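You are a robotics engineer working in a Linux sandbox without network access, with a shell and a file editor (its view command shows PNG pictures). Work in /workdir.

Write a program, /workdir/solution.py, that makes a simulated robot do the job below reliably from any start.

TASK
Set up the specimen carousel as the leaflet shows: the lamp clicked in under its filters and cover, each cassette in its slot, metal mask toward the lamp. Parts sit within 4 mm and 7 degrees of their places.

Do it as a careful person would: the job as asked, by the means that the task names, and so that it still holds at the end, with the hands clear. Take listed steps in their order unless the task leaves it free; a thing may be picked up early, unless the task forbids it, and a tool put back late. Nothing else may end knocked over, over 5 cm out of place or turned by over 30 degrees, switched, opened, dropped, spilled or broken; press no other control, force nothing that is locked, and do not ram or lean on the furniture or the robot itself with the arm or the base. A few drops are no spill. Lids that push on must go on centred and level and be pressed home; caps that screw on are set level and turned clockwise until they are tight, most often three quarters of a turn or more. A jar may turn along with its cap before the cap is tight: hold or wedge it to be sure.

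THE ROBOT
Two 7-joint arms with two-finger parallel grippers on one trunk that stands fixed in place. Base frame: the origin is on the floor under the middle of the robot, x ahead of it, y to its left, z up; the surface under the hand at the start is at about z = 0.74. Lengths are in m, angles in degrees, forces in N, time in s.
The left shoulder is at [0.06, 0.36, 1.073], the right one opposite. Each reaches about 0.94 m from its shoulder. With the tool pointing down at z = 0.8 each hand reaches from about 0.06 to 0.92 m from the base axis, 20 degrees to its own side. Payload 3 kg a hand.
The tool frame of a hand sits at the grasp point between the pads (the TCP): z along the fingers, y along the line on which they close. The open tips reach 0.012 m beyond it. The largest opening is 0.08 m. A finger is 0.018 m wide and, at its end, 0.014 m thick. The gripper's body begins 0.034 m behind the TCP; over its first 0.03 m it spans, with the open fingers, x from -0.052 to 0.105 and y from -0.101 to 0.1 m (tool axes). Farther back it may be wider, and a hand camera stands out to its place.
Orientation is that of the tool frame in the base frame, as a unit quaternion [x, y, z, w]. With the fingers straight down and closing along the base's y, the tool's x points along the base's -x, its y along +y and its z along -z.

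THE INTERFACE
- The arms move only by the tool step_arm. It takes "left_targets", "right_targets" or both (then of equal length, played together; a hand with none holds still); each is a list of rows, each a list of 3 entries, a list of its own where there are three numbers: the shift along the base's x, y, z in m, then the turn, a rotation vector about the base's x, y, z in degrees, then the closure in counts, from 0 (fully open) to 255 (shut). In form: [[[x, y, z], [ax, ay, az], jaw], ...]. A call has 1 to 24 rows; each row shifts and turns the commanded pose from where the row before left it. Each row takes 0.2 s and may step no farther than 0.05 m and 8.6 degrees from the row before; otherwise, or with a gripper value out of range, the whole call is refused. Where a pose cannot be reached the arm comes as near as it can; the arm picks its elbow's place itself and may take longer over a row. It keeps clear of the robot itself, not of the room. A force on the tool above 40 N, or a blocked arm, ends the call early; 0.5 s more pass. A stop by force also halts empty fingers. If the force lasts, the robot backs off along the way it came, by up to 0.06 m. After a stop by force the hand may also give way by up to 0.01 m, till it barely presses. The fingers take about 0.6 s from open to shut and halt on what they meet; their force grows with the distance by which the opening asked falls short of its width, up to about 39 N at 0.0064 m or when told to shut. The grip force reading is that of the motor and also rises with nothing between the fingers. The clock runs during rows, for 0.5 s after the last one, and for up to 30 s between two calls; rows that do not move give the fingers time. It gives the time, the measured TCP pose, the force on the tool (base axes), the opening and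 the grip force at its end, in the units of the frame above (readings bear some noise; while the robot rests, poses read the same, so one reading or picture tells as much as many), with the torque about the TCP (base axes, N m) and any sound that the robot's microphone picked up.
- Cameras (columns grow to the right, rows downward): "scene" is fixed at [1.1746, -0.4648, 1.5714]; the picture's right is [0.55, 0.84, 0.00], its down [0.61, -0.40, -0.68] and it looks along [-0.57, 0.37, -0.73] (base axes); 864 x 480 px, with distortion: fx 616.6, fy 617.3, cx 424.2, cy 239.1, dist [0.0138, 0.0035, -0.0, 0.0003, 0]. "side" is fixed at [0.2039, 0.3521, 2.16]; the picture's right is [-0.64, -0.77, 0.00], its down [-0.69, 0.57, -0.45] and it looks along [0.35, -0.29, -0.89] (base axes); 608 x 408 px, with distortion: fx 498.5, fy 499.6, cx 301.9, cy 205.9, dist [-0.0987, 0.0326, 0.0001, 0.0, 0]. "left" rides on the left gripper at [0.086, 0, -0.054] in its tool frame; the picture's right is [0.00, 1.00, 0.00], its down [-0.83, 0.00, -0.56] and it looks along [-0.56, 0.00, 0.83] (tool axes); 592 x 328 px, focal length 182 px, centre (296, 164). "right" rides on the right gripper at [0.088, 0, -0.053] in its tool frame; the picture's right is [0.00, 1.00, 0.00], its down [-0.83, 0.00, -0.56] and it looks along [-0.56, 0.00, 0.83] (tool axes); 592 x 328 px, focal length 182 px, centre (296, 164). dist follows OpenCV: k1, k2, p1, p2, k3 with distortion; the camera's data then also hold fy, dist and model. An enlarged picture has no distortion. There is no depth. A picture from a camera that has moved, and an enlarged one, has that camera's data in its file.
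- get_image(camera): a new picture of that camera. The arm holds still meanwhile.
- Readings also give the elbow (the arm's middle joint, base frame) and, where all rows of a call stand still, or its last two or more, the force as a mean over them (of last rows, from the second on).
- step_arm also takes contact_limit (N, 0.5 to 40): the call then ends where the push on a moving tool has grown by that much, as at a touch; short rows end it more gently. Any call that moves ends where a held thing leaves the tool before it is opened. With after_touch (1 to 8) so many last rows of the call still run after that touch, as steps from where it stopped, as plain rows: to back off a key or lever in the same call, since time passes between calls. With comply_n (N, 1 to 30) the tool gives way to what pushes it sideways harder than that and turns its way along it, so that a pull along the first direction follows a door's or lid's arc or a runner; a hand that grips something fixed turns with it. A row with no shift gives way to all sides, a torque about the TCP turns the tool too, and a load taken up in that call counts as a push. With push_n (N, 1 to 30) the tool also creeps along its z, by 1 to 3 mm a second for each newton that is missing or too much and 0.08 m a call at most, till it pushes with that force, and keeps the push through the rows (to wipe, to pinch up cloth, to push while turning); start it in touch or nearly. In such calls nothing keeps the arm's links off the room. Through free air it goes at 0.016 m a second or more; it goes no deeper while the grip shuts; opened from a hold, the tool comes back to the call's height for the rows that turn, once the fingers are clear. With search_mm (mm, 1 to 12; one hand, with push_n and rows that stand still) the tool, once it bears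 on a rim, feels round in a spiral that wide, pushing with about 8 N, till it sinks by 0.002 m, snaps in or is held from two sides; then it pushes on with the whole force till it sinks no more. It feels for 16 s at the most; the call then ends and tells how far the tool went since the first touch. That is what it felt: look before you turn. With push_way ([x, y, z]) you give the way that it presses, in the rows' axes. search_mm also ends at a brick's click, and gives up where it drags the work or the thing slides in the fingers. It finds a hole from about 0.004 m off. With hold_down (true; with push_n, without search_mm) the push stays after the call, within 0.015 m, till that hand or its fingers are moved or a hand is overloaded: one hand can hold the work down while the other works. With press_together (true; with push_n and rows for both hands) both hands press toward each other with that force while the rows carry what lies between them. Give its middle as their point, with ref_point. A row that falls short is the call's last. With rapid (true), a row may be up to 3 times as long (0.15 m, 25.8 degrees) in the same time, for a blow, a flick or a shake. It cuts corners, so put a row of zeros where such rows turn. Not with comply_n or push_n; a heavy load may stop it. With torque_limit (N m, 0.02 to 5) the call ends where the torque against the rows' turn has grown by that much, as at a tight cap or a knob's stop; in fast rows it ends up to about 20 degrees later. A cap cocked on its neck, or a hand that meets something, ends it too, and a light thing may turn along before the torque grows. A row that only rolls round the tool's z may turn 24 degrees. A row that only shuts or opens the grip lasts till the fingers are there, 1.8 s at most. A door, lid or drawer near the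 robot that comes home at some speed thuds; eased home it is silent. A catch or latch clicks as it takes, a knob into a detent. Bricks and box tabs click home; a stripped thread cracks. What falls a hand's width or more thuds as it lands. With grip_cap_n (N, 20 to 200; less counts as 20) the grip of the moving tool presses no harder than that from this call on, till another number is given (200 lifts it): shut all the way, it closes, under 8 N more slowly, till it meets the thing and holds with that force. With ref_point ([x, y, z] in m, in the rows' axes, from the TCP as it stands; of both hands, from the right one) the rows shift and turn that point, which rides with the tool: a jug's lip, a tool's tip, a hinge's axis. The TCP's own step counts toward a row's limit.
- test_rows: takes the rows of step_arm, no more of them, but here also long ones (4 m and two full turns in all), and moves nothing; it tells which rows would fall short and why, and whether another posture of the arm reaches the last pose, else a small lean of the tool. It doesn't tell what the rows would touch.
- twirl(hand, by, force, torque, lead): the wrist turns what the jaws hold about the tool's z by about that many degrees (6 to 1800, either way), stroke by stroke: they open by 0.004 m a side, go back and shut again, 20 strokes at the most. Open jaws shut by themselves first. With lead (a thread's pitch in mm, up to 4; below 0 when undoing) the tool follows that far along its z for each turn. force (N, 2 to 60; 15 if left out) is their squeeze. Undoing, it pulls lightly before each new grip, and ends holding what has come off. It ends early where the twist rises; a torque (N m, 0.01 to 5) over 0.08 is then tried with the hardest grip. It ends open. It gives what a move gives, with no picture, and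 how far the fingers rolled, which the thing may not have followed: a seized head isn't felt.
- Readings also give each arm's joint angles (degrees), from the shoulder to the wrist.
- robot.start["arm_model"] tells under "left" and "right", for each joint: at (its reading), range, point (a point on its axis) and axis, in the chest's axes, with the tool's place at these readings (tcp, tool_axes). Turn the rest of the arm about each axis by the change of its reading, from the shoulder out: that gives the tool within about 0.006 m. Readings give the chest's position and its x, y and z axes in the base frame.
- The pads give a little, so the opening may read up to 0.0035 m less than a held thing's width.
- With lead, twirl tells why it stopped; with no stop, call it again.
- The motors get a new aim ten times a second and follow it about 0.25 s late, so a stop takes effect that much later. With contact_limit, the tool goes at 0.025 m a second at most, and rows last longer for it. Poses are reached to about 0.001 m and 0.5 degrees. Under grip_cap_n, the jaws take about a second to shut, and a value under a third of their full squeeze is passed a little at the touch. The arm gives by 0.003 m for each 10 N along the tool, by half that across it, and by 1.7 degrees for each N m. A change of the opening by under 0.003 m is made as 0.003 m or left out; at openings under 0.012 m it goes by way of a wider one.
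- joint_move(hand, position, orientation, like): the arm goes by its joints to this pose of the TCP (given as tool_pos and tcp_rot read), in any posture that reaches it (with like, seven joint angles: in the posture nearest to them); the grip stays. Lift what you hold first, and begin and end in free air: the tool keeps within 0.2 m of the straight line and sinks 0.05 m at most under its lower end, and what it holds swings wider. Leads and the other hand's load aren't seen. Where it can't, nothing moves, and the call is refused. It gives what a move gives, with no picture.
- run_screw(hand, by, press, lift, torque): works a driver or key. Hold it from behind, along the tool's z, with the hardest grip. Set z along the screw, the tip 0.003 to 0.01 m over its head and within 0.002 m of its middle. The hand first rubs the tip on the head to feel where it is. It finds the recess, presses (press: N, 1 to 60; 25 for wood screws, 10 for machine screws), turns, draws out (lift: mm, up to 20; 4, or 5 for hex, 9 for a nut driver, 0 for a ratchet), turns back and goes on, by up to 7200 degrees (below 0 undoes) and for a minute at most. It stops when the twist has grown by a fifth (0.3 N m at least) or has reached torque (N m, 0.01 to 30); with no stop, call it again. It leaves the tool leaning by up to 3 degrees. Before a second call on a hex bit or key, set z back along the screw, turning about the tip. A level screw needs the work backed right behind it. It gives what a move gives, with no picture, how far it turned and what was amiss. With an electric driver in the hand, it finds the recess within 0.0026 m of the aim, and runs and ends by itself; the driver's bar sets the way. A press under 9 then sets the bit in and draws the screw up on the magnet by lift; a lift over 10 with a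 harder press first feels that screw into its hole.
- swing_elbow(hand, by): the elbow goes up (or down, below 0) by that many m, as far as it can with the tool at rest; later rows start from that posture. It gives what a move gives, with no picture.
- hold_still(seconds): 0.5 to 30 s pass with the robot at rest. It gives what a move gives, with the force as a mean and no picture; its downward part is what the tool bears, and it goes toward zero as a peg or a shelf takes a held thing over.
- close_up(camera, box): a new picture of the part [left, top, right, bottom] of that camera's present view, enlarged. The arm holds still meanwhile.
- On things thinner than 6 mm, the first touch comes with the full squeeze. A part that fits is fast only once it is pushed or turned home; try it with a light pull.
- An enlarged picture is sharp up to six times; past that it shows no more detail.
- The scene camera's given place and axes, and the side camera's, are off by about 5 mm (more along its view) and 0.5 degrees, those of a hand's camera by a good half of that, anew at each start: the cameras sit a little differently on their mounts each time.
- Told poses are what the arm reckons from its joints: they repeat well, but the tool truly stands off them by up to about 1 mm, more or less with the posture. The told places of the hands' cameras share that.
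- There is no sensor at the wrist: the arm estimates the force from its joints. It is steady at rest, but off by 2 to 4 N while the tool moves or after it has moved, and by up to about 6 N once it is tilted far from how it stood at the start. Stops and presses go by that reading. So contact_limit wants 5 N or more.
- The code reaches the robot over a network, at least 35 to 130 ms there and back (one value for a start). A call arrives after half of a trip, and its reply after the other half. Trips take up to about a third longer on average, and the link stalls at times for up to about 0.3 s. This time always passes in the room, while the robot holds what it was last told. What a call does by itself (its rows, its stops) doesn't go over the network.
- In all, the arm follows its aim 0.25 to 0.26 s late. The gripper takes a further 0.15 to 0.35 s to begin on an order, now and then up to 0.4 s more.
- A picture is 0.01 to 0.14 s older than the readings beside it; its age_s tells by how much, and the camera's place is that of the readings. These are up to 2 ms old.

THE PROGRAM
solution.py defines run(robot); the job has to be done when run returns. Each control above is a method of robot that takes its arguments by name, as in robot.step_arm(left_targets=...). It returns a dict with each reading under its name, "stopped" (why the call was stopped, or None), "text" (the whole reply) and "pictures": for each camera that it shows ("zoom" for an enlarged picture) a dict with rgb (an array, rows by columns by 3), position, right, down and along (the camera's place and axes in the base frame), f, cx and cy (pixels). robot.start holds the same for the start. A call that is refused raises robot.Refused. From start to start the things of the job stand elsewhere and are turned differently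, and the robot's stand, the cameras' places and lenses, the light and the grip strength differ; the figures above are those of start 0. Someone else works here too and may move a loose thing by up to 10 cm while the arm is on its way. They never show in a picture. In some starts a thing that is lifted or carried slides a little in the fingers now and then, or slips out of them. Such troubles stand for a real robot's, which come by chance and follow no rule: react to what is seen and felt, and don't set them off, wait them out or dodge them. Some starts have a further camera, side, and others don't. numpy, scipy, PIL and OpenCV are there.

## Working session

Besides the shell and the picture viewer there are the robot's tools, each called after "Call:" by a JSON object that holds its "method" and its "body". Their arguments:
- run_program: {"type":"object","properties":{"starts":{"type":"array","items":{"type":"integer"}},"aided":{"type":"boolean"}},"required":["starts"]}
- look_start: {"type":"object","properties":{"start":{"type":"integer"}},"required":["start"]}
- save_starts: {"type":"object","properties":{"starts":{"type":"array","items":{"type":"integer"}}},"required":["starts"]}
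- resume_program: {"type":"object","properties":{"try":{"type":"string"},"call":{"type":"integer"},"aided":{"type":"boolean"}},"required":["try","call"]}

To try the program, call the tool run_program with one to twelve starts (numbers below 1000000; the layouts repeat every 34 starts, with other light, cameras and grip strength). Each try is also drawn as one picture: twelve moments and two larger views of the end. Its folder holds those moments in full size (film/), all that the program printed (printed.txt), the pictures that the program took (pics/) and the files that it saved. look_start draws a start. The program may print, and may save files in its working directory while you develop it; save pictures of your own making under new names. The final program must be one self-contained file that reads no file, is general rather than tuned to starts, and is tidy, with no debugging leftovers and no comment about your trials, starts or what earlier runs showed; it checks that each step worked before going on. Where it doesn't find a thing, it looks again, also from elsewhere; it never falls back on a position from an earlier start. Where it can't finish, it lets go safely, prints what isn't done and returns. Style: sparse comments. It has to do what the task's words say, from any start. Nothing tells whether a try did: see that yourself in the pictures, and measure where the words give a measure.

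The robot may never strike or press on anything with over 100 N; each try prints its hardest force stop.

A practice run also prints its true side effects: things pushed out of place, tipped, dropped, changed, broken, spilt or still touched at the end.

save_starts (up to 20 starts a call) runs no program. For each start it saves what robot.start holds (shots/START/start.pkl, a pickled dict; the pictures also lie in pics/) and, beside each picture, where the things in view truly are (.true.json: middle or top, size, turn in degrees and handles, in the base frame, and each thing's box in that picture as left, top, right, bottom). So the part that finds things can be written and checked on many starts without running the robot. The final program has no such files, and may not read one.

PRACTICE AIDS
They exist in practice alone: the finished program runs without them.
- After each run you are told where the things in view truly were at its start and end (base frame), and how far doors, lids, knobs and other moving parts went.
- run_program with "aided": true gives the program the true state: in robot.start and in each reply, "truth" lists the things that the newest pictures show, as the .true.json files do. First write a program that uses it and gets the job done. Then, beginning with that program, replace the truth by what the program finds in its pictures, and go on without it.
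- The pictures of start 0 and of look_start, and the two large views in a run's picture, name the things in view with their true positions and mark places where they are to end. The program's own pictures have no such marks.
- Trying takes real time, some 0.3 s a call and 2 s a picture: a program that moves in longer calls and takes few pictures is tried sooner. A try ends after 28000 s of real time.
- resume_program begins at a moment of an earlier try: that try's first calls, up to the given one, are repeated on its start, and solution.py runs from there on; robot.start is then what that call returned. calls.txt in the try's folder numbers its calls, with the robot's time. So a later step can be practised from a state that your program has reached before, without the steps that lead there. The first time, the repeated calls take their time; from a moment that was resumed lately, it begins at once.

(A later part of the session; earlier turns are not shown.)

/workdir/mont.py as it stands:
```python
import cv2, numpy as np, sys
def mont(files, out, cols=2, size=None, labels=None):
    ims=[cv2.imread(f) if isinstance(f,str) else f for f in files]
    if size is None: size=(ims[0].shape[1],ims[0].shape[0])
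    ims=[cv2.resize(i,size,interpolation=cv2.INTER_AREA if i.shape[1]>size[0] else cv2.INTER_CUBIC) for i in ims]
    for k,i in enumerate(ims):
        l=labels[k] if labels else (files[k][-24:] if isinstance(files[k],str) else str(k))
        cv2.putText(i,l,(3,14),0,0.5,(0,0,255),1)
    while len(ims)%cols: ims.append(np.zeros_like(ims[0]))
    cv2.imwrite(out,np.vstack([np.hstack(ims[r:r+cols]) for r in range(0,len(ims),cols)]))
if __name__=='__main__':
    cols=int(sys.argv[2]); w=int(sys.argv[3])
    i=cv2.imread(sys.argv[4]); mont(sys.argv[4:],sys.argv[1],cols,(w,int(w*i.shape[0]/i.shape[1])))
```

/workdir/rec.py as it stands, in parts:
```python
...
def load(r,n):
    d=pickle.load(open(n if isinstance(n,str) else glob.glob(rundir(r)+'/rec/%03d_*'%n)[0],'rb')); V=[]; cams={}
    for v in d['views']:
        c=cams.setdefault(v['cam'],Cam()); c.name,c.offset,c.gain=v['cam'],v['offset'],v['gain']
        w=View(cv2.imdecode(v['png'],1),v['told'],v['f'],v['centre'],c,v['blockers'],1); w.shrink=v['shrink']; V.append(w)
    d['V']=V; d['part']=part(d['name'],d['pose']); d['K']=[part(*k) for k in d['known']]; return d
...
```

Call:
{"method": "run_program", "body": {"starts": [240,274,308,245,279,313,241,275,248,265,255,260], "aided": true}}

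```text
start 240: the program ran to its end; ended at 1235 s after 1283 calls; force stops 0; side effects: gs tee was pushed out of place; picture: runs/054_start240/film.png
truly, at the start (base frame, m): specimen carousel middle [0.68, -0.093, 0.769], turned -167.0 degrees; panel cassette middle [0.494, 0.223, 0.76], turned 94.0 degrees; swatch cassette middle [0.657, 0.164, 0.756], turned 144.0 degrees; swatch cassette middle [0.757, 0.138, 0.754], turned -131.0 degrees; swatch cassette middle [0.526, 0.276, 0.756], turned 159.0 degrees; swatch cassette middle [0.484, 0.031, 0.746], turned -101.0 degrees; swatch cassette middle [0.55, 0.092, 0.753], turned 156.0 degrees; swatch cassette middle [0.629, 0.214, 0.765], turned 34.0 degrees; swatch cassette middle [0.645, 0.047, 0.758], turned 16.0 degrees; swatch cassette middle [0.791, 0.251, 0.75], turned 55.0 degrees; narrow filter middle [0.659, -0.315, 0.792], turned 52.0 degrees; wide filter middle [0.693, -0.407, 0.801], turned 88.0 degrees; lamp cover middle [0.547, -0.308, 0.759], turned 78.0 degrees; xenon lamp middle [0.588, -0.403, 0.791], turned 88.0 degrees; parts tray middle [0.62, -0.349, 0.749], turned 88.0 degrees; parts tray middle [0.615, 0.16, 0.75], turned 78.0 degrees
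truly, at the end (base frame, m): specimen carousel middle [0.68, -0.093, 0.769], turned -167.0 degrees; swatch cassette middle [0.607, -0.126, 0.83], turned 113.0 degrees; swatch cassette middle [0.645, -0.163, 0.83], turned 154.0 degrees; swatch cassette middle [0.698, -0.172, 0.83], turned -167.0 degrees; swatch cassette middle [0.741, -0.139, 0.83], turned -127.0 degrees; swatch cassette middle [0.628, 0.216, 0.764], turned 35.0 degrees; swatch cassette middle [0.384, -0.058, 0.746], turned 89.0 degrees; swatch cassette middle [0.451, -0.507, 0.746], turned 161.0 degrees; narrow filter middle [0.68, -0.094, 0.829], turned 69.0 degrees; wide filter middle [0.68, -0.095, 0.831], turned 100.0 degrees; lamp cover middle [0.68, -0.094, 0.893], turned 81.0 degrees; leaflet middle [0.322, -0.428, 0.873], turned 80.0 degrees
sim 1235 real 1998 cpu 181 troubles 16 OFF: black 3.4mm 4deg, green 3.8mm 4deg, purple 3.5mm 4deg, blue 338.7mm 122deg, pink 362.1mm 136deg, teal 549.6mm 168deg

start 274: the program ran to its end; ended at 988 s after 852 calls; force stops 0; side effects: none; picture: runs/054_start274/film.png
truly, at the start (base frame, m): specimen carousel middle [0.68, -0.093, 0.769], turned -167.0 degrees; panel cassette middle [0.494, 0.223, 0.76], turned 94.0 degrees; swatch cassette middle [0.657, 0.164, 0.756], turned 144.0 degrees; swatch cassette middle [0.757, 0.138, 0.754], turned -131.0 degrees; swatch cassette middle [0.526, 0.276, 0.756], turned 159.0 degrees; swatch cassette middle [0.484, 0.031, 0.746], turned -101.0 degrees; swatch cassette middle [0.55, 0.092, 0.753], turned 156.0 degrees; swatch cassette middle [0.629, 0.214, 0.765], turned 34.0 degrees; swatch cassette middle [0.645, 0.047, 0.758], turned 16.0 degrees; swatch cassette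 middle [0.791, 0.251, 0.75], turned 55.0 degrees; narrow filter middle [0.659, -0.315, 0.792], turned 52.0 degrees; wide filter middle [0.693, -0.407, 0.801], turned 88.0 degrees; lamp cover middle [0.547, -0.308, 0.759], turned 78.0 degrees; xenon lamp middle [0.588, -0.403, 0.791], turned 88.0 degrees; parts tray middle [0.615, 0.16, 0.75], turned 78.0 degrees; parts tray middle [0.62, -0.349, 0.749], turned 88.0 degrees
truly, at the end (base frame, m): specimen carousel middle [0.68, -0.093, 0.769], turned -167.0 degrees; panel cassette middle [0.639, -0.031, 0.83], turned 33.0 degrees; swatch cassette middle [0.607, -0.072, 0.83], turned 73.0 degrees; swatch cassette middle [0.61, -0.125, 0.83], turned 113.0 degrees; swatch cassette middle [0.646, -0.162, 0.83], turned 153.0 degrees; swatch cassette middle [0.698, -0.168, 0.83], turned -167.0 degrees; swatch cassette middle [0.74, -0.14, 0.83], turned -127.0 degrees; swatch cassette middle [0.755, -0.089, 0.83], turned -87.0 degrees; swatch cassette middle [0.735, -0.042, 0.83], turned -47.0 degrees; swatch cassette middle [0.689, -0.019, 0.83], turned -7.0 degrees; narrow filter middle [0.68, -0.094, 0.829], turned 72.0 degrees; wide filter middle [0.68, -0.094, 0.831], turned 122.0 degrees; lamp cover middle [0.68, -0.094, 0.893], turned 50.0 degrees; leaflet middle [0.364, -0.427, 0.873], turned 89.0 degrees
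sim 988 real 1508 cpu 108 troubles 1 ALL IN PLACE

start 308: the program ran to its end; ended at 1089 s after 833 calls; force stops 0; side effects: gs tee was pushed out of place; picture: runs/054_start308/film.png
truly, at the start (base frame, m): specimen carousel middle [0.68, -0.093, 0.769], turned -167.0 degrees; panel cassette middle [0.494, 0.223, 0.76], turned 94.0 degrees; swatch cassette middle [0.657, 0.164, 0.756], turned 144.0 degrees; swatch cassette middle [0.757, 0.138, 0.754], turned -131.0 degrees; swatch cassette middle [0.526, 0.276, 0.756], turned 159.0 degrees; swatch cassette middle [0.484, 0.031, 0.746], turned -101.0 degrees; swatch cassette middle [0.55, 0.092, 0.753], turned 156.0 degrees; swatch cassette middle [0.629, 0.214, 0.765], turned 34.0 degrees; swatch cassette middle [0.645, 0.047, 0.758], turned 16.0 degrees; swatch cassette middle [0.791, 0.251, 0.75], turned 55.0 degrees; narrow filter middle [0.659, -0.315, 0.792], turned 52.0 degrees; wide filter middle [0.693, -0.407, 0.801], turned 88.0 degrees; lamp cover middle [0.547, -0.308, 0.759], turned 78.0 degrees; xenon lamp middle [0.588, -0.403, 0.791], turned 88.0 degrees; parts tray middle [0.62, -0.349, 0.749], turned 88.0 degrees; leaflet middle [0.364, -0.427, 0.873], turned 89.0 degrees
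truly, at the end (base frame, m): specimen carousel middle [0.68, -0.093, 0.769], turned -167.0 degrees; panel cassette middle [0.638, -0.031, 0.83], turned 34.0 degrees; swatch cassette middle [0.607, -0.072, 0.83], turned 73.0 degrees; swatch cassette middle [0.611, -0.125, 0.83], turned 113.0 degrees; swatch cassette middle [0.361, 0.121, 0.747], turned -151.0 degrees; swatch cassette middle [0.698, -0.168, 0.83], turned -167.0 degrees; swatch cassette middle [0.741, -0.139, 0.83], turned -126.0 degrees; swatch cassette middle [0.628, 0.215, 0.764], turned 35.0 degrees; swatch cassette middle [0.45, -0.09, 0.746], turned 0.0 degrees; swatch cassette middle [0.791, 0.251, 0.75], turned 55.0 degrees; narrow filter middle [0.679, -0.094, 0.829], turned 60.0 degrees; wide filter middle [0.68, -0.094, 0.831], turned 111.0 degrees; lamp cover middle [0.68, -0.093, 0.893], turned 55.0 degrees; leaflet middle [0.364, -0.427, 0.873], turned 89.0 degrees
sim 1089 real 2884 cpu 142 troubles 14 OFF: yellow 410.1mm 86deg, blue 337.8mm 122deg, pink 301.7mm 89deg, teal 299.3mm 90deg

start 245: the program ran to its end; ended at 986 s after 852 calls; force stops 0; side effects: none; picture: runs/054_start245/film.png
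truly, at the start (base frame, m): specimen carousel middle [0.638, 0.089, 0.769], turned 12.0 degrees; panel cassette middle [0.772, -0.121, 0.759], turned 71.0 degrees; swatch cassette middle [0.776, -0.187, 0.754], turned 32.0 degrees; swatch cassette middle [0.562, -0.103, 0.764], turned -173.0 degrees; swatch cassette middle [0.662, -0.278, 0.757], turned 1.0 degrees; swatch cassette middle [0.59, -0.206, 0.751], turned -160.0 degrees; swatch cassette middle [0.483, -0.137, 0.752], turned 119.0 degrees; swatch cassette middle [0.669, -0.241, 0.76], turned -9.0 degrees; swatch cassette middle [0.643, -0.124, 0.757], turned -84.0 degrees; swatch cassette middle [0.538, -0.294, 0.754], turned -46.0 degrees; narrow filter middle [0.669, 0.345, 0.792], turned -111.0 degrees; wide filter middle [0.535, 0.386, 0.801], turned -87.0 degrees; lamp cover middle [0.716, 0.265, 0.759], turned 38.0 degrees; xenon lamp middle [0.639, 0.392, 0.791], turned -87.0 degrees; teal t-shirt middle [0.679, -0.396, 0.771], its own corners (two of the hem, then the upper outer ends) [[0.69, -0.428, 0.749], [0.697, -0.402, 0.741], [0.764, -0.337, 0.741], [0.579, -0.423, 0.742]], the middle of its top edge [0.661, -0.352, 0.742], 22% lying open; parts tray middle [0.635, -0.16, 0.75], turned -90.0 degrees
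truly, at the end (base frame, m): specimen carousel middle [0.638, 0.089, 0.769], turned 12.0 degrees; panel cassette middle [0.678, 0.026, 0.83], turned -148.0 degrees; swatch cassette middle [0.71, 0.067, 0.83], turned -108.0 degrees; swatch cassette middle [0.708, 0.118, 0.83], turned -68.0 degrees; swatch cassette middle [0.673, 0.157, 0.83], turned -28.0 degrees; swatch cassette middle [0.622, 0.164, 0.83], turned 12.0 degrees; swatch cassette middle [0.578, 0.138, 0.83], turned 52.0 degrees; swatch cassette middle [0.562, 0.088, 0.83], turned 92.0 degrees; swatch cassette middle [0.581, 0.04, 0.83], turned 132.0 degrees; swatch cassette middle [0.627, 0.016, 0.83], turned 172.0 degrees; narrow filter middle [0.638, 0.09, 0.829], turned -140.0 degrees; wide filter middle [0.638, 0.091, 0.831], turned -84.0 degrees; lamp cover middle [0.638, 0.091, 0.893], turned 6.0 degrees
sim 986 real 1368 cpu 110 troubles 1 ALL IN PLACE

start 279: the program ran to its end; ended at 1187 s after 955 calls; force stops 0; side effects: none; picture: runs/054_start279/film.png
truly, at the start (base frame, m): specimen carousel middle [0.638, 0.089, 0.769], turned 12.0 degrees; panel cassette middle [0.772, -0.121, 0.759], turned 71.0 degrees; swatch cassette middle [0.776, -0.187, 0.754], turned 32.0 degrees; swatch cassette middle [0.562, -0.103, 0.764], turned -173.0 degrees; swatch cassette middle [0.662, -0.278, 0.757], turned 1.0 degrees; swatch cassette middle [0.59, -0.206, 0.751], turned -160.0 degrees; swatch cassette middle [0.483, -0.137, 0.752], turned 119.0 degrees; swatch cassette middle [0.669, -0.241, 0.76], turned -9.0 degrees; swatch cassette middle [0.643, -0.124, 0.757], turned -84.0 degrees; swatch cassette middle [0.538, -0.294, 0.754], turned -46.0 degrees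; narrow filter middle [0.669, 0.345, 0.792], turned -111.0 degrees; wide filter middle [0.535, 0.386, 0.801], turned -87.0 degrees; lamp cover middle [0.716, 0.265, 0.759], turned 38.0 degrees; xenon lamp middle [0.639, 0.392, 0.791], turned -87.0 degrees; parts tray middle [0.613, 0.335, 0.749], turned -87.0 degrees; teal t-shirt middle [0.679, -0.396, 0.771], its own corners (two of the hem, then the upper outer ends) [[0.69, -0.428, 0.749], [0.697, -0.402, 0.741], [0.764, -0.337, 0.741], [0.579, -0.423, 0.742]], the middle of its top edge [0.661, -0.352, 0.742], 22% lying open
truly, at the end (base frame, m): specimen carousel middle [0.638, 0.089, 0.769], turned 12.0 degrees; panel cassette middle [0.678, 0.025, 0.83], turned -148.0 degrees; swatch cassette middle [0.71, 0.067, 0.83], turned -108.0 degrees; swatch cassette middle [0.708, 0.118, 0.83], turned -68.0 degrees; swatch cassette middle [0.673, 0.157, 0.83], turned -28.0 degrees; swatch cassette middle [0.622, 0.164, 0.83], turned 12.0 degrees; swatch cassette middle [0.578, 0.137, 0.83], turned 51.0 degrees; swatch cassette middle [0.562, 0.088, 0.83], turned 91.0 degrees; swatch cassette middle [0.581, 0.04, 0.83], turned 132.0 degrees; swatch cassette middle [0.627, 0.015, 0.83], turned 172.0 degrees; narrow filter middle [0.638, 0.09, 0.829], turned -131.0 degrees; wide filter middle [0.638, 0.091, 0.831], turned -105.0 degrees; lamp cover middle [0.638, 0.091, 0.893], turned 8.0 degrees
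sim 1186 real 1571 cpu 132 troubles 2 ALL IN PLACE

start 313: the program ran to its end; ended at 1129 s after 898 calls; force stops 0; side effects: none; picture: runs/054_start313/film.png
truly, at the start (base frame, m): specimen carousel middle [0.638, 0.089, 0.769], turned 12.0 degrees; panel cassette middle [0.772, -0.121, 0.759], turned 71.0 degrees; swatch cassette middle [0.776, -0.187, 0.754], turned 32.0 degrees; swatch cassette middle [0.562, -0.103, 0.764], turned -173.0 degrees; swatch cassette middle [0.662, -0.278, 0.757], turned 1.0 degrees; swatch cassette middle [0.59, -0.206, 0.751], turned -160.0 degrees; swatch cassette middle [0.483, -0.137, 0.752], turned 119.0 degrees; swatch cassette middle [0.669, -0.241, 0.76], turned -9.0 degrees; swatch cassette middle [0.643, -0.124, 0.757], turned -84.0 degrees; swatch cassette middle [0.538, -0.294, 0.754], turned -46.0 degrees; narrow filter middle [0.669, 0.345, 0.792], turned -111.0 degrees; wide filter middle [0.535, 0.386, 0.801], turned -87.0 degrees; lamp cover middle [0.716, 0.265, 0.759], turned 38.0 degrees; xenon lamp middle [0.639, 0.392, 0.791], turned -87.0 degrees; parts tray middle [0.613, 0.335, 0.749], turned -87.0 degrees; parts tray middle [0.635, -0.16, 0.75], turned -90.0 degrees
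truly, at the end (base frame, m): specimen carousel middle [0.638, 0.089, 0.769], turned 12.0 degrees; panel cassette middle [0.678, 0.026, 0.83], turned -148.0 degrees; swatch cassette middle [0.71, 0.067, 0.83], turned -108.0 degrees; swatch cassette middle [0.708, 0.119, 0.83], turned -68.0 degrees; swatch cassette middle [0.673, 0.157, 0.83], turned -28.0 degrees; swatch cassette middle [0.622, 0.164, 0.83], turned 12.0 degrees; swatch cassette middle [0.578, 0.137, 0.83], turned 52.0 degrees; swatch cassette middle [0.562, 0.088, 0.83], turned 92.0 degrees; swatch cassette middle [0.582, 0.04, 0.83], turned 132.0 degrees; swatch cassette middle [0.628, 0.015, 0.83], turned 172.0 degrees; narrow filter middle [0.637, 0.091, 0.829], turned -132.0 degrees; wide filter middle [0.638, 0.091, 0.831], turned -139.0 degrees; lamp cover middle [0.638, 0.09, 0.893], turned 18.0 degrees; xenon lamp middle [0.638, 0.09, 0.83], turned -138.0 degrees
sim 1128 real 1393 cpu 115 troubles 0 ALL IN PLACE

start 241: the program ran to its end; ended at 1584 s after 1218 calls; force stops 0; side effects: none; picture: runs/054_start241/film.png
truly, at the start (base frame, m): specimen carousel middle [0.725, -0.055, 0.769], turned -90.0 degrees; panel cassette middle [0.763, -0.264, 0.761], turned 67.0 degrees; swatch cassette middle [0.781, -0.217, 0.753], turned -161.0 degrees; swatch cassette middle [0.65, -0.235, 0.801], turned -90.0 degrees; swatch cassette middle [0.727, -0.391, 0.765], turned -159.0 degrees; swatch cassette middle [0.876, -0.211, 0.752], turned -175.0 degrees; swatch cassette middle [0.739, -0.442, 0.757], turned -130.0 degrees; swatch cassette middle [0.685, -0.351, 0.755], turned -14.0 degrees; swatch cassette middle [0.842, -0.326, 0.76], turned 111.0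 degrees; swatch cassette middle [0.589, -0.425, 0.752], turned 29.0 degrees; narrow filter middle [0.783, 0.078, 0.787], turned 13.0 degrees; wide filter middle [0.559, 0.226, 0.796], turned -100.0 degrees; lamp cover middle [0.776, 0.235, 0.759], turned -87.0 degrees; xenon lamp middle [0.742, 0.29, 0.791], turned -88.0 degrees; parts tray middle [0.735, -0.31, 0.75], turned -90.0 degrees; parts tray middle [0.714, 0.234, 0.749], turned -88.0 degrees
truly, at the end (base frame, m): specimen carousel middle [0.725, -0.055, 0.769], turned -90.0 degrees; panel cassette middle [0.878, -0.122, 0.745], turned 82.0 degrees; swatch cassette middle [0.688, -0.121, 0.83], turned 150.0 degrees; swatch cassette middle [0.739, -0.13, 0.83], turned -170.0 degrees; swatch cassette middle [0.784, -0.104, 0.83], turned -130.0 degrees; swatch cassette middle [0.802, -0.055, 0.83], turned -90.0 degrees; swatch cassette middle [0.784, -0.007, 0.83], turned -50.0 degrees; swatch cassette middle [0.739, 0.018, 0.83], turned -10.0 degrees; swatch cassette middle [0.689, 0.011, 0.83], turned 30.0 degrees; swatch cassette middle [0.655, -0.029, 0.83], turned 70.0 degrees; narrow filter middle [0.726, -0.055, 0.829], turned -98.0 degrees; wide filter middle [0.726, -0.055, 0.831], turned -133.0 degrees; lamp cover middle [0.726, -0.055, 0.893], turned -91.0 degrees; xenon lamp middle [0.726, -0.055, 0.83], turned -149.0 degrees
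sim 1584 real 1971 cpu 558 troubles 14 OFF: black 242.1mm 88deg

start 275: the program ran to its end; ended at 1629 s after 1208 calls; force stops 0; side effects: none; picture: runs/054_start275/film.png
truly, at the start (base frame, m): specimen carousel middle [0.725, -0.055, 0.769], turned -90.0 degrees; panel cassette middle [0.763, -0.264, 0.761], turned 67.0 degrees; swatch cassette middle [0.781, -0.217, 0.753], turned -161.0 degrees; swatch cassette middle [0.65, -0.235, 0.801], turned -90.0 degrees; swatch cassette middle [0.727, -0.391, 0.765], turned -159.0 degrees; swatch cassette middle [0.876, -0.211, 0.752], turned -175.0 degrees; swatch cassette middle [0.739, -0.442, 0.757], turned -130.0 degrees; swatch cassette middle [0.685, -0.351, 0.755], turned -14.0 degrees; swatch cassette middle [0.842, -0.326, 0.76], turned 111.0 degrees; swatch cassette middle [0.589, -0.425, 0.752], turned 29.0 degrees; narrow filter middle [0.783, 0.078, 0.787], turned 13.0 degrees; wide filter middle [0.559, 0.226, 0.796], turned -100.0 degrees; lamp cover middle [0.776, 0.235, 0.759], turned -87.0 degrees; xenon lamp middle [0.742, 0.29, 0.791], turned -88.0 degrees; parts tray middle [0.714, 0.234, 0.749], turned -88.0 degrees
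truly, at the end (base frame, m): specimen carousel middle [0.725, -0.055, 0.769], turned -90.0 degrees; panel cassette middle [0.655, -0.081, 0.83], turned 110.0 degrees; swatch cassette middle [0.688, -0.12, 0.83], turned 150.0 degrees; swatch cassette middle [0.739, -0.13, 0.83], turned -170.0 degrees; swatch cassette middle [0.784, -0.103, 0.83], turned -130.0 degrees; swatch cassette middle [0.97, -0.204, 0.746], turned -162.0 degrees; swatch cassette middle [0.784, -0.006, 0.83], turned -50.0 degrees; swatch cassette middle [0.739, 0.02, 0.83], turned -10.0 degrees; swatch cassette middle [0.689, 0.011, 0.83], turned 30.0 degrees; swatch cassette middle [0.655, -0.029, 0.83], turned 70.0 degrees; narrow filter middle [0.726, -0.055, 0.829], turned -134.0 degrees; wide filter middle [0.727, -0.055, 0.831], turned -130.0 degrees; lamp cover middle [0.727, -0.054, 0.893], turned -78.0 degrees; xenon lamp middle [0.726, -0.055, 0.83], turned -111.0 degrees
sim 1629 real 2087 cpu 602 troubles 14 OFF: purple 239.4mm 89deg

start 248: the program ran to its end; ended at 1507 s after 1282 calls; force stops 0; side effects: none; picture: runs/054_start248/film.png
truly, at the start (base frame, m): specimen carousel middle [0.725, -0.005, 0.769], turned -90.0 degrees; panel cassette middle [0.766, -0.279, 0.76], turned 6.0 degrees; swatch cassette middle [0.673, -0.218, 0.758], turned 109.0 degrees; swatch cassette middle [0.758, -0.154, 0.755], turned 54.0 degrees; swatch cassette middle [0.82, -0.338, 0.802], turned -90.0 degrees; swatch cassette middle [0.593, -0.172, 0.754], turned -47.0 degrees; swatch cassette middle [0.849, -0.235, 0.754], turned -176.0 degrees; swatch cassette middle [0.878, -0.345, 0.753], turned 155.0 degrees; swatch cassette middle [0.8, -0.299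, 0.759], turned 89.0 degrees; swatch cassette middle [0.593, -0.313, 0.754], turned -41.0 degrees; narrow filter middle [0.638, 0.124, 0.787], turned 108.0 degrees; wide filter middle [0.66, 0.305, 0.801], turned -90.0 degrees; lamp cover middle [0.739, 0.233, 0.759], turned 26.0 degrees; xenon lamp middle [0.765, 0.305, 0.791], turned -90.0 degrees; parts tray middle [0.735, -0.26, 0.75], turned -90.0 degrees; parts tray middle [0.735, 0.25, 0.749], turned -90.0 degrees
truly, at the end (base frame, m): specimen carousel middle [0.725, -0.005, 0.769], turned -90.0 degrees; panel cassette middle [0.656, -0.031, 0.83], turned 110.0 degrees; swatch cassette middle [0.688, -0.071, 0.83], turned 150.0 degrees; swatch cassette middle [0.739, -0.08, 0.83], turned -170.0 degrees; swatch cassette middle [0.783, -0.052, 0.83], turned -130.0 degrees; swatch cassette middle [0.802, -0.005, 0.83], turned -90.0 degrees; swatch cassette middle [0.784, 0.044, 0.83], turned -50.0 degrees; swatch cassette middle [0.739, 0.07, 0.83], turned -10.0 degrees; swatch cassette middle [0.687, 0.061, 0.83], turned 30.0 degrees; swatch cassette middle [0.655, 0.021, 0.83], turned 70.0 degrees; narrow filter middle [0.726, -0.005, 0.829], turned 137.0 degrees; wide filter middle [0.726, -0.006, 0.831], turned -83.0 degrees; lamp cover middle [0.726, -0.006, 0.893], turned 7.0 degrees
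sim 1507 real 1710 cpu 329 troubles 8 ALL IN PLACE

start 265: the program ran to its end; ended at 1158 s after 1047 calls; force stops 0; side effects: none; picture: runs/054_start265/film.png
truly, at the start (base frame, m): specimen carousel middle [0.692, 0.162, 0.769], turned -80.0 degrees; panel cassette middle [0.744, -0.018, 0.764], turned 24.0 degrees; swatch cassette middle [0.833, -0.065, 0.753], turned 53.0 degrees; swatch cassette middle [0.851, -0.176, 0.751], turned -85.0 degrees; swatch cassette middle [0.675, -0.148, 0.758], turned 77.0 degrees; swatch cassette middle [0.544, -0.119, 0.753], turned -19.0 degrees; swatch cassette middle [0.766, -0.225, 0.756], turned 74.0 degrees; swatch cassette middle [0.681, -0.061, 0.763], turned -73.0 degrees; swatch cassette middle [0.731, -0.034, 0.753], turned -28.0 degrees; swatch cassette middle [0.591, -0.237, 0.754], turned -89.0 degrees; narrow filter middle [0.69, 0.41, 0.792], turned 114.0 degrees; wide filter middle [0.484, 0.452, 0.796], turned 120.0 degrees; lamp cover middle [0.789, 0.459, 0.759], turned 122.0 degrees; xenon lamp middle [0.715, 0.455, 0.791], turned -90.0 degrees; parts tray middle [0.685, 0.4, 0.749], turned -90.0 degrees; teal t-shirt middle [0.729, -0.346, 0.77], its own corners (two of the hem, then the upper outer ends) [[0.74, -0.378, 0.749], [0.747, -0.352, 0.741], [0.815, -0.288, 0.741], [0.629, -0.373, 0.742]], the middle of its top edge [0.712, -0.302, 0.742], 22% lying open
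truly, at the end (base frame, m): specimen carousel middle [0.692, 0.161, 0.769], turned -80.0 degrees; panel cassette middle [0.627, 0.124, 0.83], turned 120.0 degrees; swatch cassette middle [0.667, 0.091, 0.83], turned 160.0 degrees; swatch cassette middle [0.719, 0.09, 0.83], turned -160.0 degrees; swatch cassette middle [0.758, 0.124, 0.83], turned -120.0 degrees; swatch cassette middle [0.768, 0.175, 0.83], turned -80.0 degrees; swatch cassette middle [0.742, 0.22, 0.83], turned -40.0 degrees; swatch cassette middle [0.693, 0.238, 0.83], turned 0.0 degrees; swatch cassette middle [0.644, 0.22, 0.83], turned 40.0 degrees; swatch cassette middle [0.618, 0.174, 0.83], turned 80.0 degrees; narrow filter middle [0.693, 0.161, 0.829], turned 109.0 degrees; wide filter middle [0.693, 0.162, 0.831], turned 136.0 degrees; lamp cover middle [0.693, 0.161, 0.893], turned 94.0 degrees
sim 1158 real 1316 cpu 149 troubles 3 ALL IN PLACE

start 255: the program ran to its end; ended at 899 s after 714 calls; force stops 0; side effects: none; picture: runs/054_start255/film.png
truly, at the start (base frame, m): specimen carousel middle [0.648, 0.091, 0.769], turned -100.0 degrees; panel cassette middle [0.577, -0.102, 0.756], turned -180.0 degrees; swatch cassette middle [0.619, -0.195, 0.781], turned -27.0 degrees; swatch cassette middle [0.649, -0.124, 0.766], turned -2.0 degrees; swatch cassette middle [0.738, -0.168, 0.761], turned -10.0 degrees; swatch cassette middle [0.601, -0.198, 0.765], turned -113.0 degrees; swatch cassette middle [0.684, -0.286, 0.756], turned 58.0 degrees; swatch cassette middle [0.805, -0.121, 0.755], turned -166.0 degrees; swatch cassette middle [0.698, -0.229, 0.766], turned 44.0 degrees; swatch cassette middle [0.483, -0.203, 0.746], turned 32.0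 degrees; narrow filter middle [0.798, 0.418, 0.792], turned -157.0 degrees; wide filter middle [0.607, 0.326, 0.801], turned -3.0 degrees; lamp cover middle [0.747, 0.484, 0.754], turned -8.0 degrees; xenon lamp middle [0.72, 0.385, 0.791], turned -90.0 degrees; parts tray middle [0.689, 0.33, 0.749], turned -90.0 degrees; parts tray middle [0.685, -0.16, 0.75], turned -90.0 degrees
truly, at the end (base frame, m): specimen carousel middle [0.648, 0.091, 0.769], turned -100.0 degrees; panel cassette middle [0.575, 0.078, 0.83], turned 100.0 degrees; swatch cassette middle [0.601, 0.033, 0.83], turned 140.0 degrees; swatch cassette middle [0.65, 0.015, 0.83], turned 180.0 degrees; swatch cassette middle [0.698, 0.033, 0.83], turned -140.0 degrees; swatch cassette middle [0.724, 0.078, 0.83], turned -100.0 degrees; swatch cassette middle [0.716, 0.128, 0.83], turned -60.0 degrees; swatch cassette middle [0.676, 0.162, 0.83], turned -20.0 degrees; swatch cassette middle [0.625, 0.162, 0.83], turned 20.0 degrees; swatch cassette middle [0.584, 0.129, 0.83], turned 60.0 degrees; narrow filter middle [0.65, 0.092, 0.829], turned 159.0 degrees; wide filter middle [0.65, 0.09, 0.831], turned -30.0 degrees; lamp cover middle [0.65, 0.09, 0.893], turned -51.0 degrees
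sim 899 real 1031 cpu 92 troubles 3 ALL IN PLACE

start 260: the program ran to its end; ended at 982 s after 820 calls; force stops 0; side effects: none; picture: runs/054_start260/film.png
truly, at the start (base frame, m): specimen carousel middle [0.558, 0.053, 0.769], turned 13.0 degrees; panel cassette middle [0.677, -0.299, 0.754], turned 176.0 degrees; swatch cassette middle [0.623, -0.155, 0.767], turned -89.0 degrees; swatch cassette middle [0.601, -0.334, 0.756], turned -8.0 degrees; swatch cassette middle [0.676, -0.278, 0.763], turned -160.0 degrees; swatch cassette middle [0.726, -0.079, 0.753], turned -100.0 degrees; swatch cassette middle [0.779, -0.194, 0.754], turned 139.0 degrees; swatch cassette middle [0.576, -0.153, 0.759], turned -179.0 degrees; swatch cassette middle [0.636, -0.225, 0.768], turned 16.0 degrees; swatch cassette middle [0.415, -0.355, 0.746], turned 89.0 degrees; narrow filter middle [0.626, 0.232, 0.792], turned 102.0 degrees; wide filter middle [0.542, 0.36, 0.801], turned -91.0 degrees; lamp cover middle [0.718, 0.375, 0.759], turned 8.0 degrees; xenon lamp middle [0.647, 0.357, 0.791], turned -91.0 degrees; parts tray middle [0.616, 0.303, 0.749], turned -91.0 degrees; teal t-shirt middle [0.679, -0.446, 0.77], its own corners (two of the hem, then the upper outer ends) [[0.69, -0.478, 0.749], [0.697, -0.452, 0.741], [0.765, -0.388, 0.741], [0.579, -0.473, 0.742]], the middle of its top edge [0.662, -0.403, 0.742], 21% lying open
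truly, at the end (base frame, m): specimen carousel middle [0.558, 0.053, 0.769], turned 13.0 degrees; panel cassette middle [0.599, -0.009, 0.83], turned -147.0 degrees; swatch cassette middle [0.631, 0.031, 0.83], turned -108.0 degrees; swatch cassette middle [0.628, 0.083, 0.83], turned -67.0 degrees; swatch cassette middle [0.592, 0.121, 0.83], turned -27.0 degrees; swatch cassette middle [0.542, 0.128, 0.83], turned 13.0 degrees; swatch cassette middle [0.498, 0.1, 0.83], turned 53.0 degrees; swatch cassette middle [0.483, 0.05, 0.83], turned 93.0 degrees; swatch cassette middle [0.503, 0.002, 0.83], turned 133.0 degrees; swatch cassette middle [0.549, -0.021, 0.83], turned 173.0 degrees; narrow filter middle [0.559, 0.054, 0.829], turned 96.0 degrees; wide filter middle [0.559, 0.054, 0.831], turned -115.0 degrees; lamp cover middle [0.559, 0.055, 0.893], turned 5.0 degrees; xenon lamp middle [0.558, 0.054, 0.83], turned -126.0 degrees
sim 982 real 1173 cpu 119 troubles 1 ALL IN PLACE
```

```bash
cd /workdir; f(){ sed -n "/$2/,\$p" runs/054_start$1/log.txt | grep -v "line_up\|pressed\|gauge\|recheck" | sed 's/step_arm stopped in //; s/the force on the tool changed.*\[\] //' | cut -c1-130 | head -$3; }; echo == 240; f 240 "close_on.*yellow" 44; echo == 308; f 308 "close_on.*yellow" 48
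```

```text
== 240
 722.2   close_on #620 right yellow cassette cost 1.5 w 38 open 49 tip [ 3.4  0.  77.9] z [9.7 0.  2.6]
 726.8   102 sight yellow s0.70 q0.51/0.48 n372 moved 0.3 0.8 err [-0.6  0.3  0.2] tilt 87.9/88 yaw 0.2 
 731.0     grasp right 37.4/37.5 True
 731.0     way_out [ 0.  0. 14.] [-12.9 -33.6   0. ]
 743.1 !! no clear way for the left arm
 748.4 !! no clear way for the left arm
 753.2 !! no clear way for the left arm
 759.0 !! no clear way for the left arm
 759.0     trails_cloth False
 759.0   103 sight_load yellow s0.58 q0.44/0.44 n172 moved 0.8 0.9 err [-0.9 -0.4  1.3] tilt 88.8/88 yaw -0.4 
 771.6   104 sight_load yellow s0.49 q0.23/0.26 n354 moved 3.3 1.0 err [0.1 0.2 1.8] tilt 48.7/49 yaw -0.6 
 773.0   105 sight_load yellow s0.53 q0.28/0.27 n346 moved 1.4 0.4 err [ 0.  -0.4  0.6] tilt 49.0/49 yaw -0.4 
 777.8     grasp left 27.1/25.6 True
 780.7   106 sight_load yellow s0.65 q0.45/0.54 n356 moved 2.4 0.6 err [ 0.9 -0.1  0.3] tilt 48.9/49 yaw 0.3 
 780.7   hand_over True
 789.6   107 sight_load yellow s0.45 q0.41/0.41 n182 moved 1.2 0.4 err [ 0.6 -0.  -0.1] tilt 0.9/1 yaw 0.0 
 795.3   108 sight_load yellow s0.44 q0.48/0.48 n182 moved 0.9 0.5 err [0.8 0.1 0.1] tilt 0.7/1 yaw 0.3 
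 796.3   109 sight_load yellow s0.45 q0.48/0.48 n182 moved 0.3 0.5 err [0.9 0.3 0.2] tilt 0.8/1 yaw -0.2 
 800.8    #665 row 14 (left hand): [array([-1.7, -1.4, -0.5])]
 804.1 MOVE #669 teal cassette []
 811.1   111 sight teal s0.74 q0.49/0.49 n200 moved 1.1 1.3 err [-0.   1.1  0.3] tilt 89.1/90 yaw -0.1 
 829.4 stock  cloth 28
 834.0   114 sight teal s0.75 q0.45/0.45 n201 moved 1.8 2.0 err [-1.1  2.3 -0.4] tilt 91.1/90 yaw -0.9 
 834.0   close_on #713 left teal cassette cost 2.6 w 38 open 49 tip [-7.4  2.7 41. ] z [-9.4  3.4 -0. ]
 838.4   115 sight teal s0.85 q0.50/0.51 n389 moved 1.3 1.2 err [-0.2  1.5  0.1] tilt 90.0/90 yaw -0.4 
 842.5     grasp left 37.2/37.5 True
 845.5   116 sight_load teal s0.61 q0.42/0.42 n177 moved 0.5 0.6 err [-0.1  0.3 -0. ] tilt 89.6/90 yaw -0.2 
 854.0   117 sight_load teal s0.62 q0.37/0.45 n372 moved 2.0 0.3 err [-0.7 -1.1  0.8] tilt 54.6/55 yaw -0.4 
 855.4   118 sight_load teal s0.54 q0.40/0.45 n369 moved 0.4 0.2 err [-0.9 -1.2  0.5] tilt 54.7/55 yaw -0.2 
 859.2     grasp right 25.2/25.6 True
 861.8   119 sight_load teal s0.68 q0.39/0.39 n362 moved 1.2 0.6 err [-0.8 -1.3  0.4] tilt 55.1/55 yaw -0.6 
 861.8   hand_over True
 873.6   120 sight_load teal s0.37 q0.38/0.38 n167 moved 0.7 0.6 err [-1.  -0.3  0.9] tilt 0.4/1 yaw -0.1 
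 873.6 !! the carousel isn't where it was
 877.3 MOVE #752 teal cassette []
 894.1 stock carousel ? cloth 26
 912.6 stock carousel ? cloth 39
 912.6 !! the carousel wasn't found
 912.6 MOVE #808 teal cassette []
 928.8 stock carousel ? cloth 31
 947.1 stock carousel ? cloth 34
 947.1 !! the carousel wasn't found
 947.1 MOVE #863 teal cassette []
 962.5 stock carousel ? cloth 36
== 308
 677.7   close_on #628 left yellow cassette cost 2.3 w 31 open 43 tip [3.5 0.  8. ] z [10.  0. -0.]
 682.3   111 sight yellow s0.67 q0.55/0.53 n350 moved 0.1 0.8 err [0.4 0.2 0.2] tilt 87.4/88 yaw -0.0 
 686.2     grasp left 30.4/31.0 True
 686.2     way_out [ 0.  0. 20.] [ 20.1 -45.8   0. ]
 697.0     trails_cloth True
 713.3    #647 row 8 (left hand): [array([-0.1,  2.8, -4.1])]
 718.6     tug 17 went 15 F -17 in tool [47.9 -0.  12.8]
 724.0     tug 17 went 1 F -18 in tool [48.4 -0.3 12.8]
 729.6     tug 20 went 23 F -16 in tool [48.4 -0.2 17. ]
 738.9     shake right
 749.9     shake right
 761.0     shake right
 770.8     trails_cloth True
 770.8   112 sight_load yellow s0.55 q0.50/0.50 n151 moved 11.1 12.2 err [ 0.1 -0.5  0.1] tilt 144.6/145 yaw -0.3 
 783.8    #672 row 7 (left hand): [array([-0.7,  0.9, -4.5])]
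 789.2     tug 17 went 14 F -16 in tool [46.4 -0.  22.4]
 794.6     tug 17 went 1 F -16 in tool [46.9 -0.4 22.6]
 800.1     tug 20 went 11 F -18 in tool [47.  -1.3 23. ]
 809.2     shake right
 819.2     shake right
 828.5     shake right
 841.0     trails_cloth True
 841.0   113 sight_load yellow s0.64 q0.53/0.53 n157 moved 3.3 3.8 err [0.4 0.7 0.4] tilt 148.6/149 yaw 0.0 
 854.3    #698 row 8 (left hand): [array([-0.5,  1.1, -4.1])]
 859.7     tug 17 went 11 F -17 in tool [46.5 -0.5 24.6]
 865.1     tug 17 went 1 F -17 in tool [46.3 -0.6 25.8]
 870.5     tug 20 went 3 F -20 in tool [46.9 -0.  26. ]
 879.4     shake right
 888.3     shake right
 898.1     shake right
 910.9     trails_cloth True
 910.9   114 sight_load yellow s0.67 q0.53/0.53 n167 moved 6.8 5.8 err [-0.3  0.1  1.1] tilt 153.9/154 yaw 0.7 
 918.8 !! the yellow cassette is caught in the cloth
 921.4 MOVE #723 yellow cassette []
 944.1 stock  cloth 20
 944.1     look_for yellow cassette off 12 mm 22 deg roll 0 err [-0.2  0.7  0.1] tilt 87.6/87 yaw -0.5 rack [615.8 159.8 750.2]
 959.0   116 sight yellow s0.75 q0.72/0.72 n186 moved 0.8 0.1 err [0.  1.5 0.1] tilt 87.7/87 yaw -0.5 
 959.0   close_on #768 right yellow cassette cost 0.0 w 38 open 50 tip [ 7.  0. 50.] z [10.  0. -0.]
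 963.8   117 sight yellow s0.86 q0.73/0.68 n372 moved 0.2 0.1 err [0.  1.6 0.2] tilt 87.8/87 yaw -0.5 
 967.8     grasp right 37.4/37.5 True
 975.5 !! no clear way for the left arm
 980.4 !! no clear way for the left arm
 986.5 !! no clear way for the left arm
 995.4     trails_cloth True
 998.8    REFUSED joint_move it found no way there; nothing moved left [  0.9  10.5 131.1] [ 70.7 -45.4  33.  120.5 -17.3 113.2 10
1008.5     shake right
1012.9 !! no clear way for the left arm
1016.8 !! no clear way for the left arm
```

```bash
cd /workdir && sed -n '/1016.8/,$p' runs/054_start308/log.txt | cut -c1-120 | head -24; grep -B12 -m1 "close_on.*yellow" runs/054_start240/log.txt | cut -c1-150; sed -n '/close_on.*yellow/,$p' runs/054_start274/log.txt | cut -c1-100 | head -16; python3 - <<'E'
import pickle,glob,numpy as np
for f in sorted(glob.glob('runs/054_start308/rec/[0-9]*.pkl')):
    d=pickle.load(open(f,'rb'))
    t=[t for t in d['truth'] if 'shirt' in t['name']]
    n=int(f.split('/')[-1][:3])
    if t and 109<n<125: print(f.split('/')[-1],np.round(t[0]['centre'],3))
E
python3 mont.py v/a.png 3 400 $(ls -v runs/054_start308/rec/trail*.png | head -6)
```

```text
1016.8 !! no clear way for the left arm
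1021.7 !! no clear way for the left arm
1024.6     trails_cloth True
1024.6   118 sight_load yellow s0.72 q0.49/0.49 n182 moved 0.9 4.1 err [0.4 0.5 0.2] tilt 91.5/91 yaw -0.5 
1026.3    REFUSED joint_move it found no way there; nothing moved left [  0.9  10.4 131.2] [ 69.7 -45.8  33.5 120.3 -16.
1035.0     shake right
1039.0 !! no clear way for the left arm
1043.2 !! no clear way for the left arm
1046.5     trails_cloth True
1046.5   119 sight_load yellow s0.72 q0.51/0.51 n179 moved 0.2 0.2 err [0.1 1.  0.6] tilt 91.5/92 yaw -0.5 
1048.1    REFUSED joint_move it found no way there; nothing moved left [  0.9  10.5 130.9] [ 69.6 -46.1  33.5 120.8 -16.
1057.1     shake right
1060.8 !! no clear way for the left arm
1064.5 !! no clear way for the left arm
1069.1 !! no clear way for the left arm
1069.1     trails_cloth None
1069.1 STOP Enough()
1069.1 MOVE #815 yellow cassette ['carousel']
1077.2   120 sight_load yellow s0.70 q0.58/0.58 n179 moved 0.6 3.0 err [0.1 0.8 1.2] tilt 92.8/93 yaw 0.1 
1085.6   121 sight yellow s0.76 q0.57/0.57 n179 moved 3.1 6.7 err [0.4 1.1 1.4] tilt 86.4/86 yaw 0.0 
1085.6   put_down True
1088.7 !! Not done: yellow cassette, teal cassette, pink cassette, blue cassette
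1088.7 OFF: yellow 410.1mm 86deg, blue 337.8mm 122deg, pink 301.7mm 89deg, teal 299.3mm 90deg
 688.8   hand_over True
 700.3   97 sight_load purple s0.63 q0.40/0.40 n168 moved 0.7 0.4 err [-0.8  0.2  0.9] tilt 0.6/1 yaw 0.1 
 700.3     line_up [   0.7   -0.7 -121.1] 0.5 deg carousel s0.26 q0.46/0.46 n269 -0.0002
 706.8   98 sight_load purple s0.61 q0.47/0.47 n168 moved 0.3 0.3 err [-1.  -0.5  0.1] tilt 0.9/1 yaw -0.0 
 706.8     line_up [ -0.4   0.2 -21.7] 0.7 deg carousel s0.24 q0.38/0.38 n214 0.0005
 707.9   99 sight_load purple s0.61 q0.47/0.47 n167 moved 0.7 0.2 err [-0.8 -0.4  0.3] tilt 1.1/1 yaw -0.0 
 707.9     line_up [  0.2   0.5 -21.1] 0.4 deg carousel s0.24 q0.41/0.41 n214 0.0003
 712.4    #611 step_arm stopped in row 14 (right hand): the force on the tool changed by as much as was asked; the [] [array([-0.8,  0.8, -1. ])]
 712.4     pressed, to go [-0.1  0.6 -0.1]
 715.7   100 gauge purple s0.64 q0.41/0.41 n202 moved 0.3 0.5 err [-0.8 -0.5  0.1] tilt 0.5/0 yaw 0.1 
 715.7 MOVE #615 yellow cassette []
 722.2   101 sight yellow s0.61 q0.50/0.50 n186 moved 1.8 1.6 err [-0.8  0.1  0. ] tilt 87.4/88 yaw 0.3 
 722.2   close_on #620 right yellow cassette cost 1.5 w 38 open 49 tip [ 3.4  0.  77.9] z [9.7 0.  2.6]
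 645.7   close_on #589 left yellow cassette cost 2.3 w 31 open 43 tip [3.5 0.  8. ] z [10.  0. -0.]
 649.6   100 sight yellow s0.70 q0.60/0.57 n316 moved 0.1 0.4 err [ 0.3  0.3 -0.2] tilt 87.6/88 yaw 
 653.7     grasp left 30.4/31.0 True
 653.7     way_out [ 0.  0. 20.] [ 20.  -45.8   0. ]
 664.7     trails_cloth True
 681.2    #607 step_arm stopped in row 8 (left hand): the force on the tool changed by as much as wa
 686.6     tug 17 went 16 F -15 in tool [48.1 -1.1 13.1]
 692.0     tug 17 went 8 F -17 in tool [48.2 -0.3 14.7]
 697.5     tug 20 went 42 F 1 in tool [48.2 -0.7 17.9]
 710.2     trails_cloth False
 710.2   101 sight_load yellow s0.41 q0.55/0.55 n146 moved 9.2 10.4 err [0.4 0.2 0.4] tilt 143.0/143
 724.9   102 sight_load yellow s0.76 q0.51/0.48 n333 moved 0.9 0.2 err [0.9 0.5 0.9] tilt 50.1/50 ya
 726.2   103 sight_load yellow s0.77 q0.50/0.47 n332 moved 0.3 0.2 err [0.7 0.4 0.7] tilt 50.2/50 ya
 730.0     grasp right 25.4/25.6 True
 732.6   104 sight_load yellow s0.83 q0.53/0.53 n327 moved 0.5 0.4 err [0.3 0.5 0.5] tilt 50.1/50 ya
 732.6   hand_over True
110_sight_yellow.pkl [0.571 0.396 0.771]
111_sight_yellow.pkl [0.571 0.396 0.771]
112_sight_load_yellow.pkl [0.561 0.371 0.784]
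113_sight_load_yellow.pkl [0.564 0.372 0.781]
114_sight_load_yellow.pkl [0.563 0.371 0.779]
115_stock_carousel.pkl [0.566 0.367 0.768]
116_sight_yellow.pkl [0.566 0.367 0.768]
117_sight_yellow.pkl [0.566 0.367 0.768]
118_sight_load_yellow.pkl [0.572 0.337 0.789]
119_sight_load_yellow.pkl [0.572 0.336 0.788]
120_sight_load_yellow.pkl [0.487 0.293 0.769]
121_sight_yellow.pkl [0.488 0.294 0.76 ]
```

View /workdir/v/a.png

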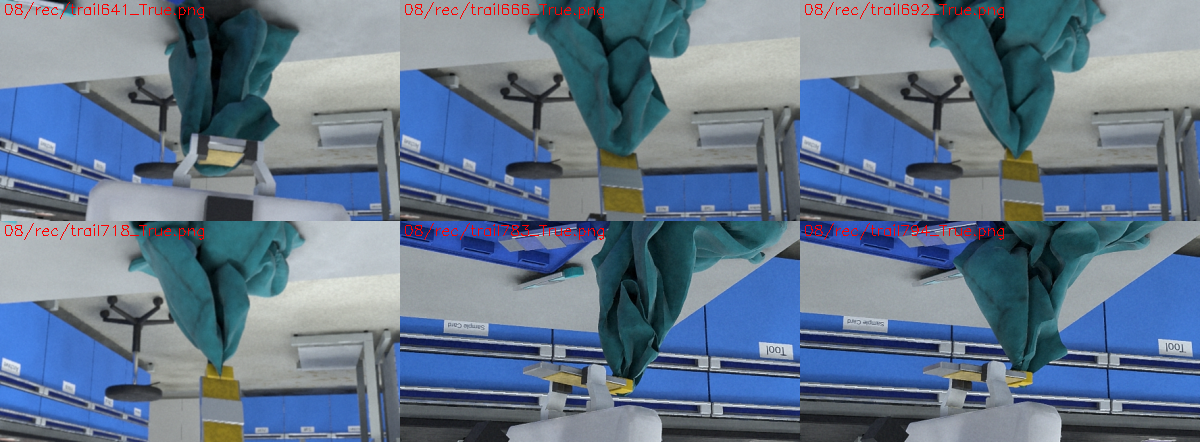

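```bash
cd /workdir && for s in 241 275; do echo == $s; grep "PUSH\|!!\|look_for\|MOVE.*\(black\|purple\)\|close_on.*\(black\|purple\)\|heard\|missed" runs/054_start$s/log.txt | grep -v snap | sed 's/ rack \[.*//; s/ cassette//g' | cut -c1-125 | head -24; done
```

```text
== 241
  69.6 MOVE #90 purple ['carousel']
 116.4   PUSH #99 right purple roll 22 [ -7.  -25.7 112.1] [ 7.2 18.7 -0.2] lean 29
 148.7     look_for purple off 13 mm 28 deg roll 12 err [ 0.4 -0.9 -0.4] tilt 83.8/84 yaw -0.0
 155.6   close_on #147 right purple cost 3.8 w 26 open 37 tip [  5.3  -0.9 105.9] z [ 8.5 -1.5 -5. ]
 386.0 MOVE #320 black ['red']
 391.8   close_on #325 right black cost 0.7 w 38 open 49 tip [ 3.5  0.  68. ] z [10.  0. -0.]
 405.0    #334 joint_move stopped (right hand): the held thing left the tool; the commanded pose is now the measured ['heard:
 406.2 !! the black slipped out of the right hand
 497.1 MOVE #423 black []
 497.1 !! no hand gets at the black
 497.1 MOVE #423 black []
 551.8     look_for black off 0 mm 0 deg roll -0 err [ 0.4 -0.6 -0.7] tilt 88.2/88 yaw -0.1
 551.8 !! no hand gets at the black
 551.8 MOVE #462 black []
 603.1     look_for black off 0 mm 0 deg roll -0 err [ 0.6 -0.5 -1.1] tilt 88.3/88 yaw -0.1
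 603.1 !! no hand gets at the black
 603.1 MOVE #499 black []
 657.1     look_for black off 1 mm 0 deg roll 0 err [ 0.2 -0.5 -0.7] tilt 88.2/88 yaw -0.1
 657.1 !! no hand gets at the black
 657.1 MOVE #537 black []
 708.8     look_for black off 0 mm 0 deg roll 0 err [ 0.3 -0.8 -0.4] tilt 88.1/88 yaw -0.1
 708.8 !! no hand gets at the black
 708.8 MOVE #574 black []
 759.8     look_for black off 0 mm 0 deg roll 0 err [ 0.3 -0.6 -0.5] tilt 88.1/88 yaw 0.0
== 275
  70.7 MOVE #90 purple ['carousel']
 111.6   PUSH #96 right purple roll 22 [ -6.3 -28.4   4.6] [ 7.3 18.6 -0.2] lean 20
 149.4     look_for purple off 5 mm 9 deg roll 23 err [ 1.4 -0.2 -0.2] tilt 90.1/90 yaw 0.1
 170.0 !! the purple isn't where it was
 371.2 MOVE #291 black ['red']
 377.5   close_on #296 right black cost 0.7 w 38 open 49 tip [ 3.5  0.  68. ] z [10.  0. -0.]
 498.0 MOVE #403 purple ['carousel']
 498.0 !! no hand gets at the purple
 498.0 MOVE #403 black []
 537.7   close_on #410 right black cost 0.3 w 38 open 50 tip [ 3.5  0.  50. ] z [10.  0. -0.]
 590.1   close_on #450 left black cost 0.0 w 26 open 34 tip [  0.   0. 101.] z [  0.   0. -10.]
 603.0   close_on #461 left black cost 0.0 w 26 open 34 tip [  0.   0. 101.] z [  0.   0. -10.]
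 718.3 MOVE #549 purple []
 746.2     look_for purple off 1 mm 0 deg roll 0 err [ 2.3  0.4 -0.4] tilt 89.4/89 yaw -0.2
 746.2 !! no hand gets at the purple
 746.2 MOVE #588 purple []
 798.7     look_for purple off 0 mm 0 deg roll -0 err [ 2.7  0.6 -0.4] tilt 89.3/89 yaw -0.1
 798.7 !! no hand gets at the purple
 798.7 MOVE #625 purple []
 853.9     look_for purple off 0 mm 0 deg roll 0 err [ 2.6  0.5 -0.8] tilt 89.4/89 yaw -0.2
 853.9 !! no hand gets at the purple
 853.9 MOVE #663 purple []
 907.2     look_for purple off 1 mm 0 deg roll 0 err [ 1.9  0.4 -0.2] tilt 89.5/89 yaw -0.3
 907.2 !! no hand gets at the purple
```

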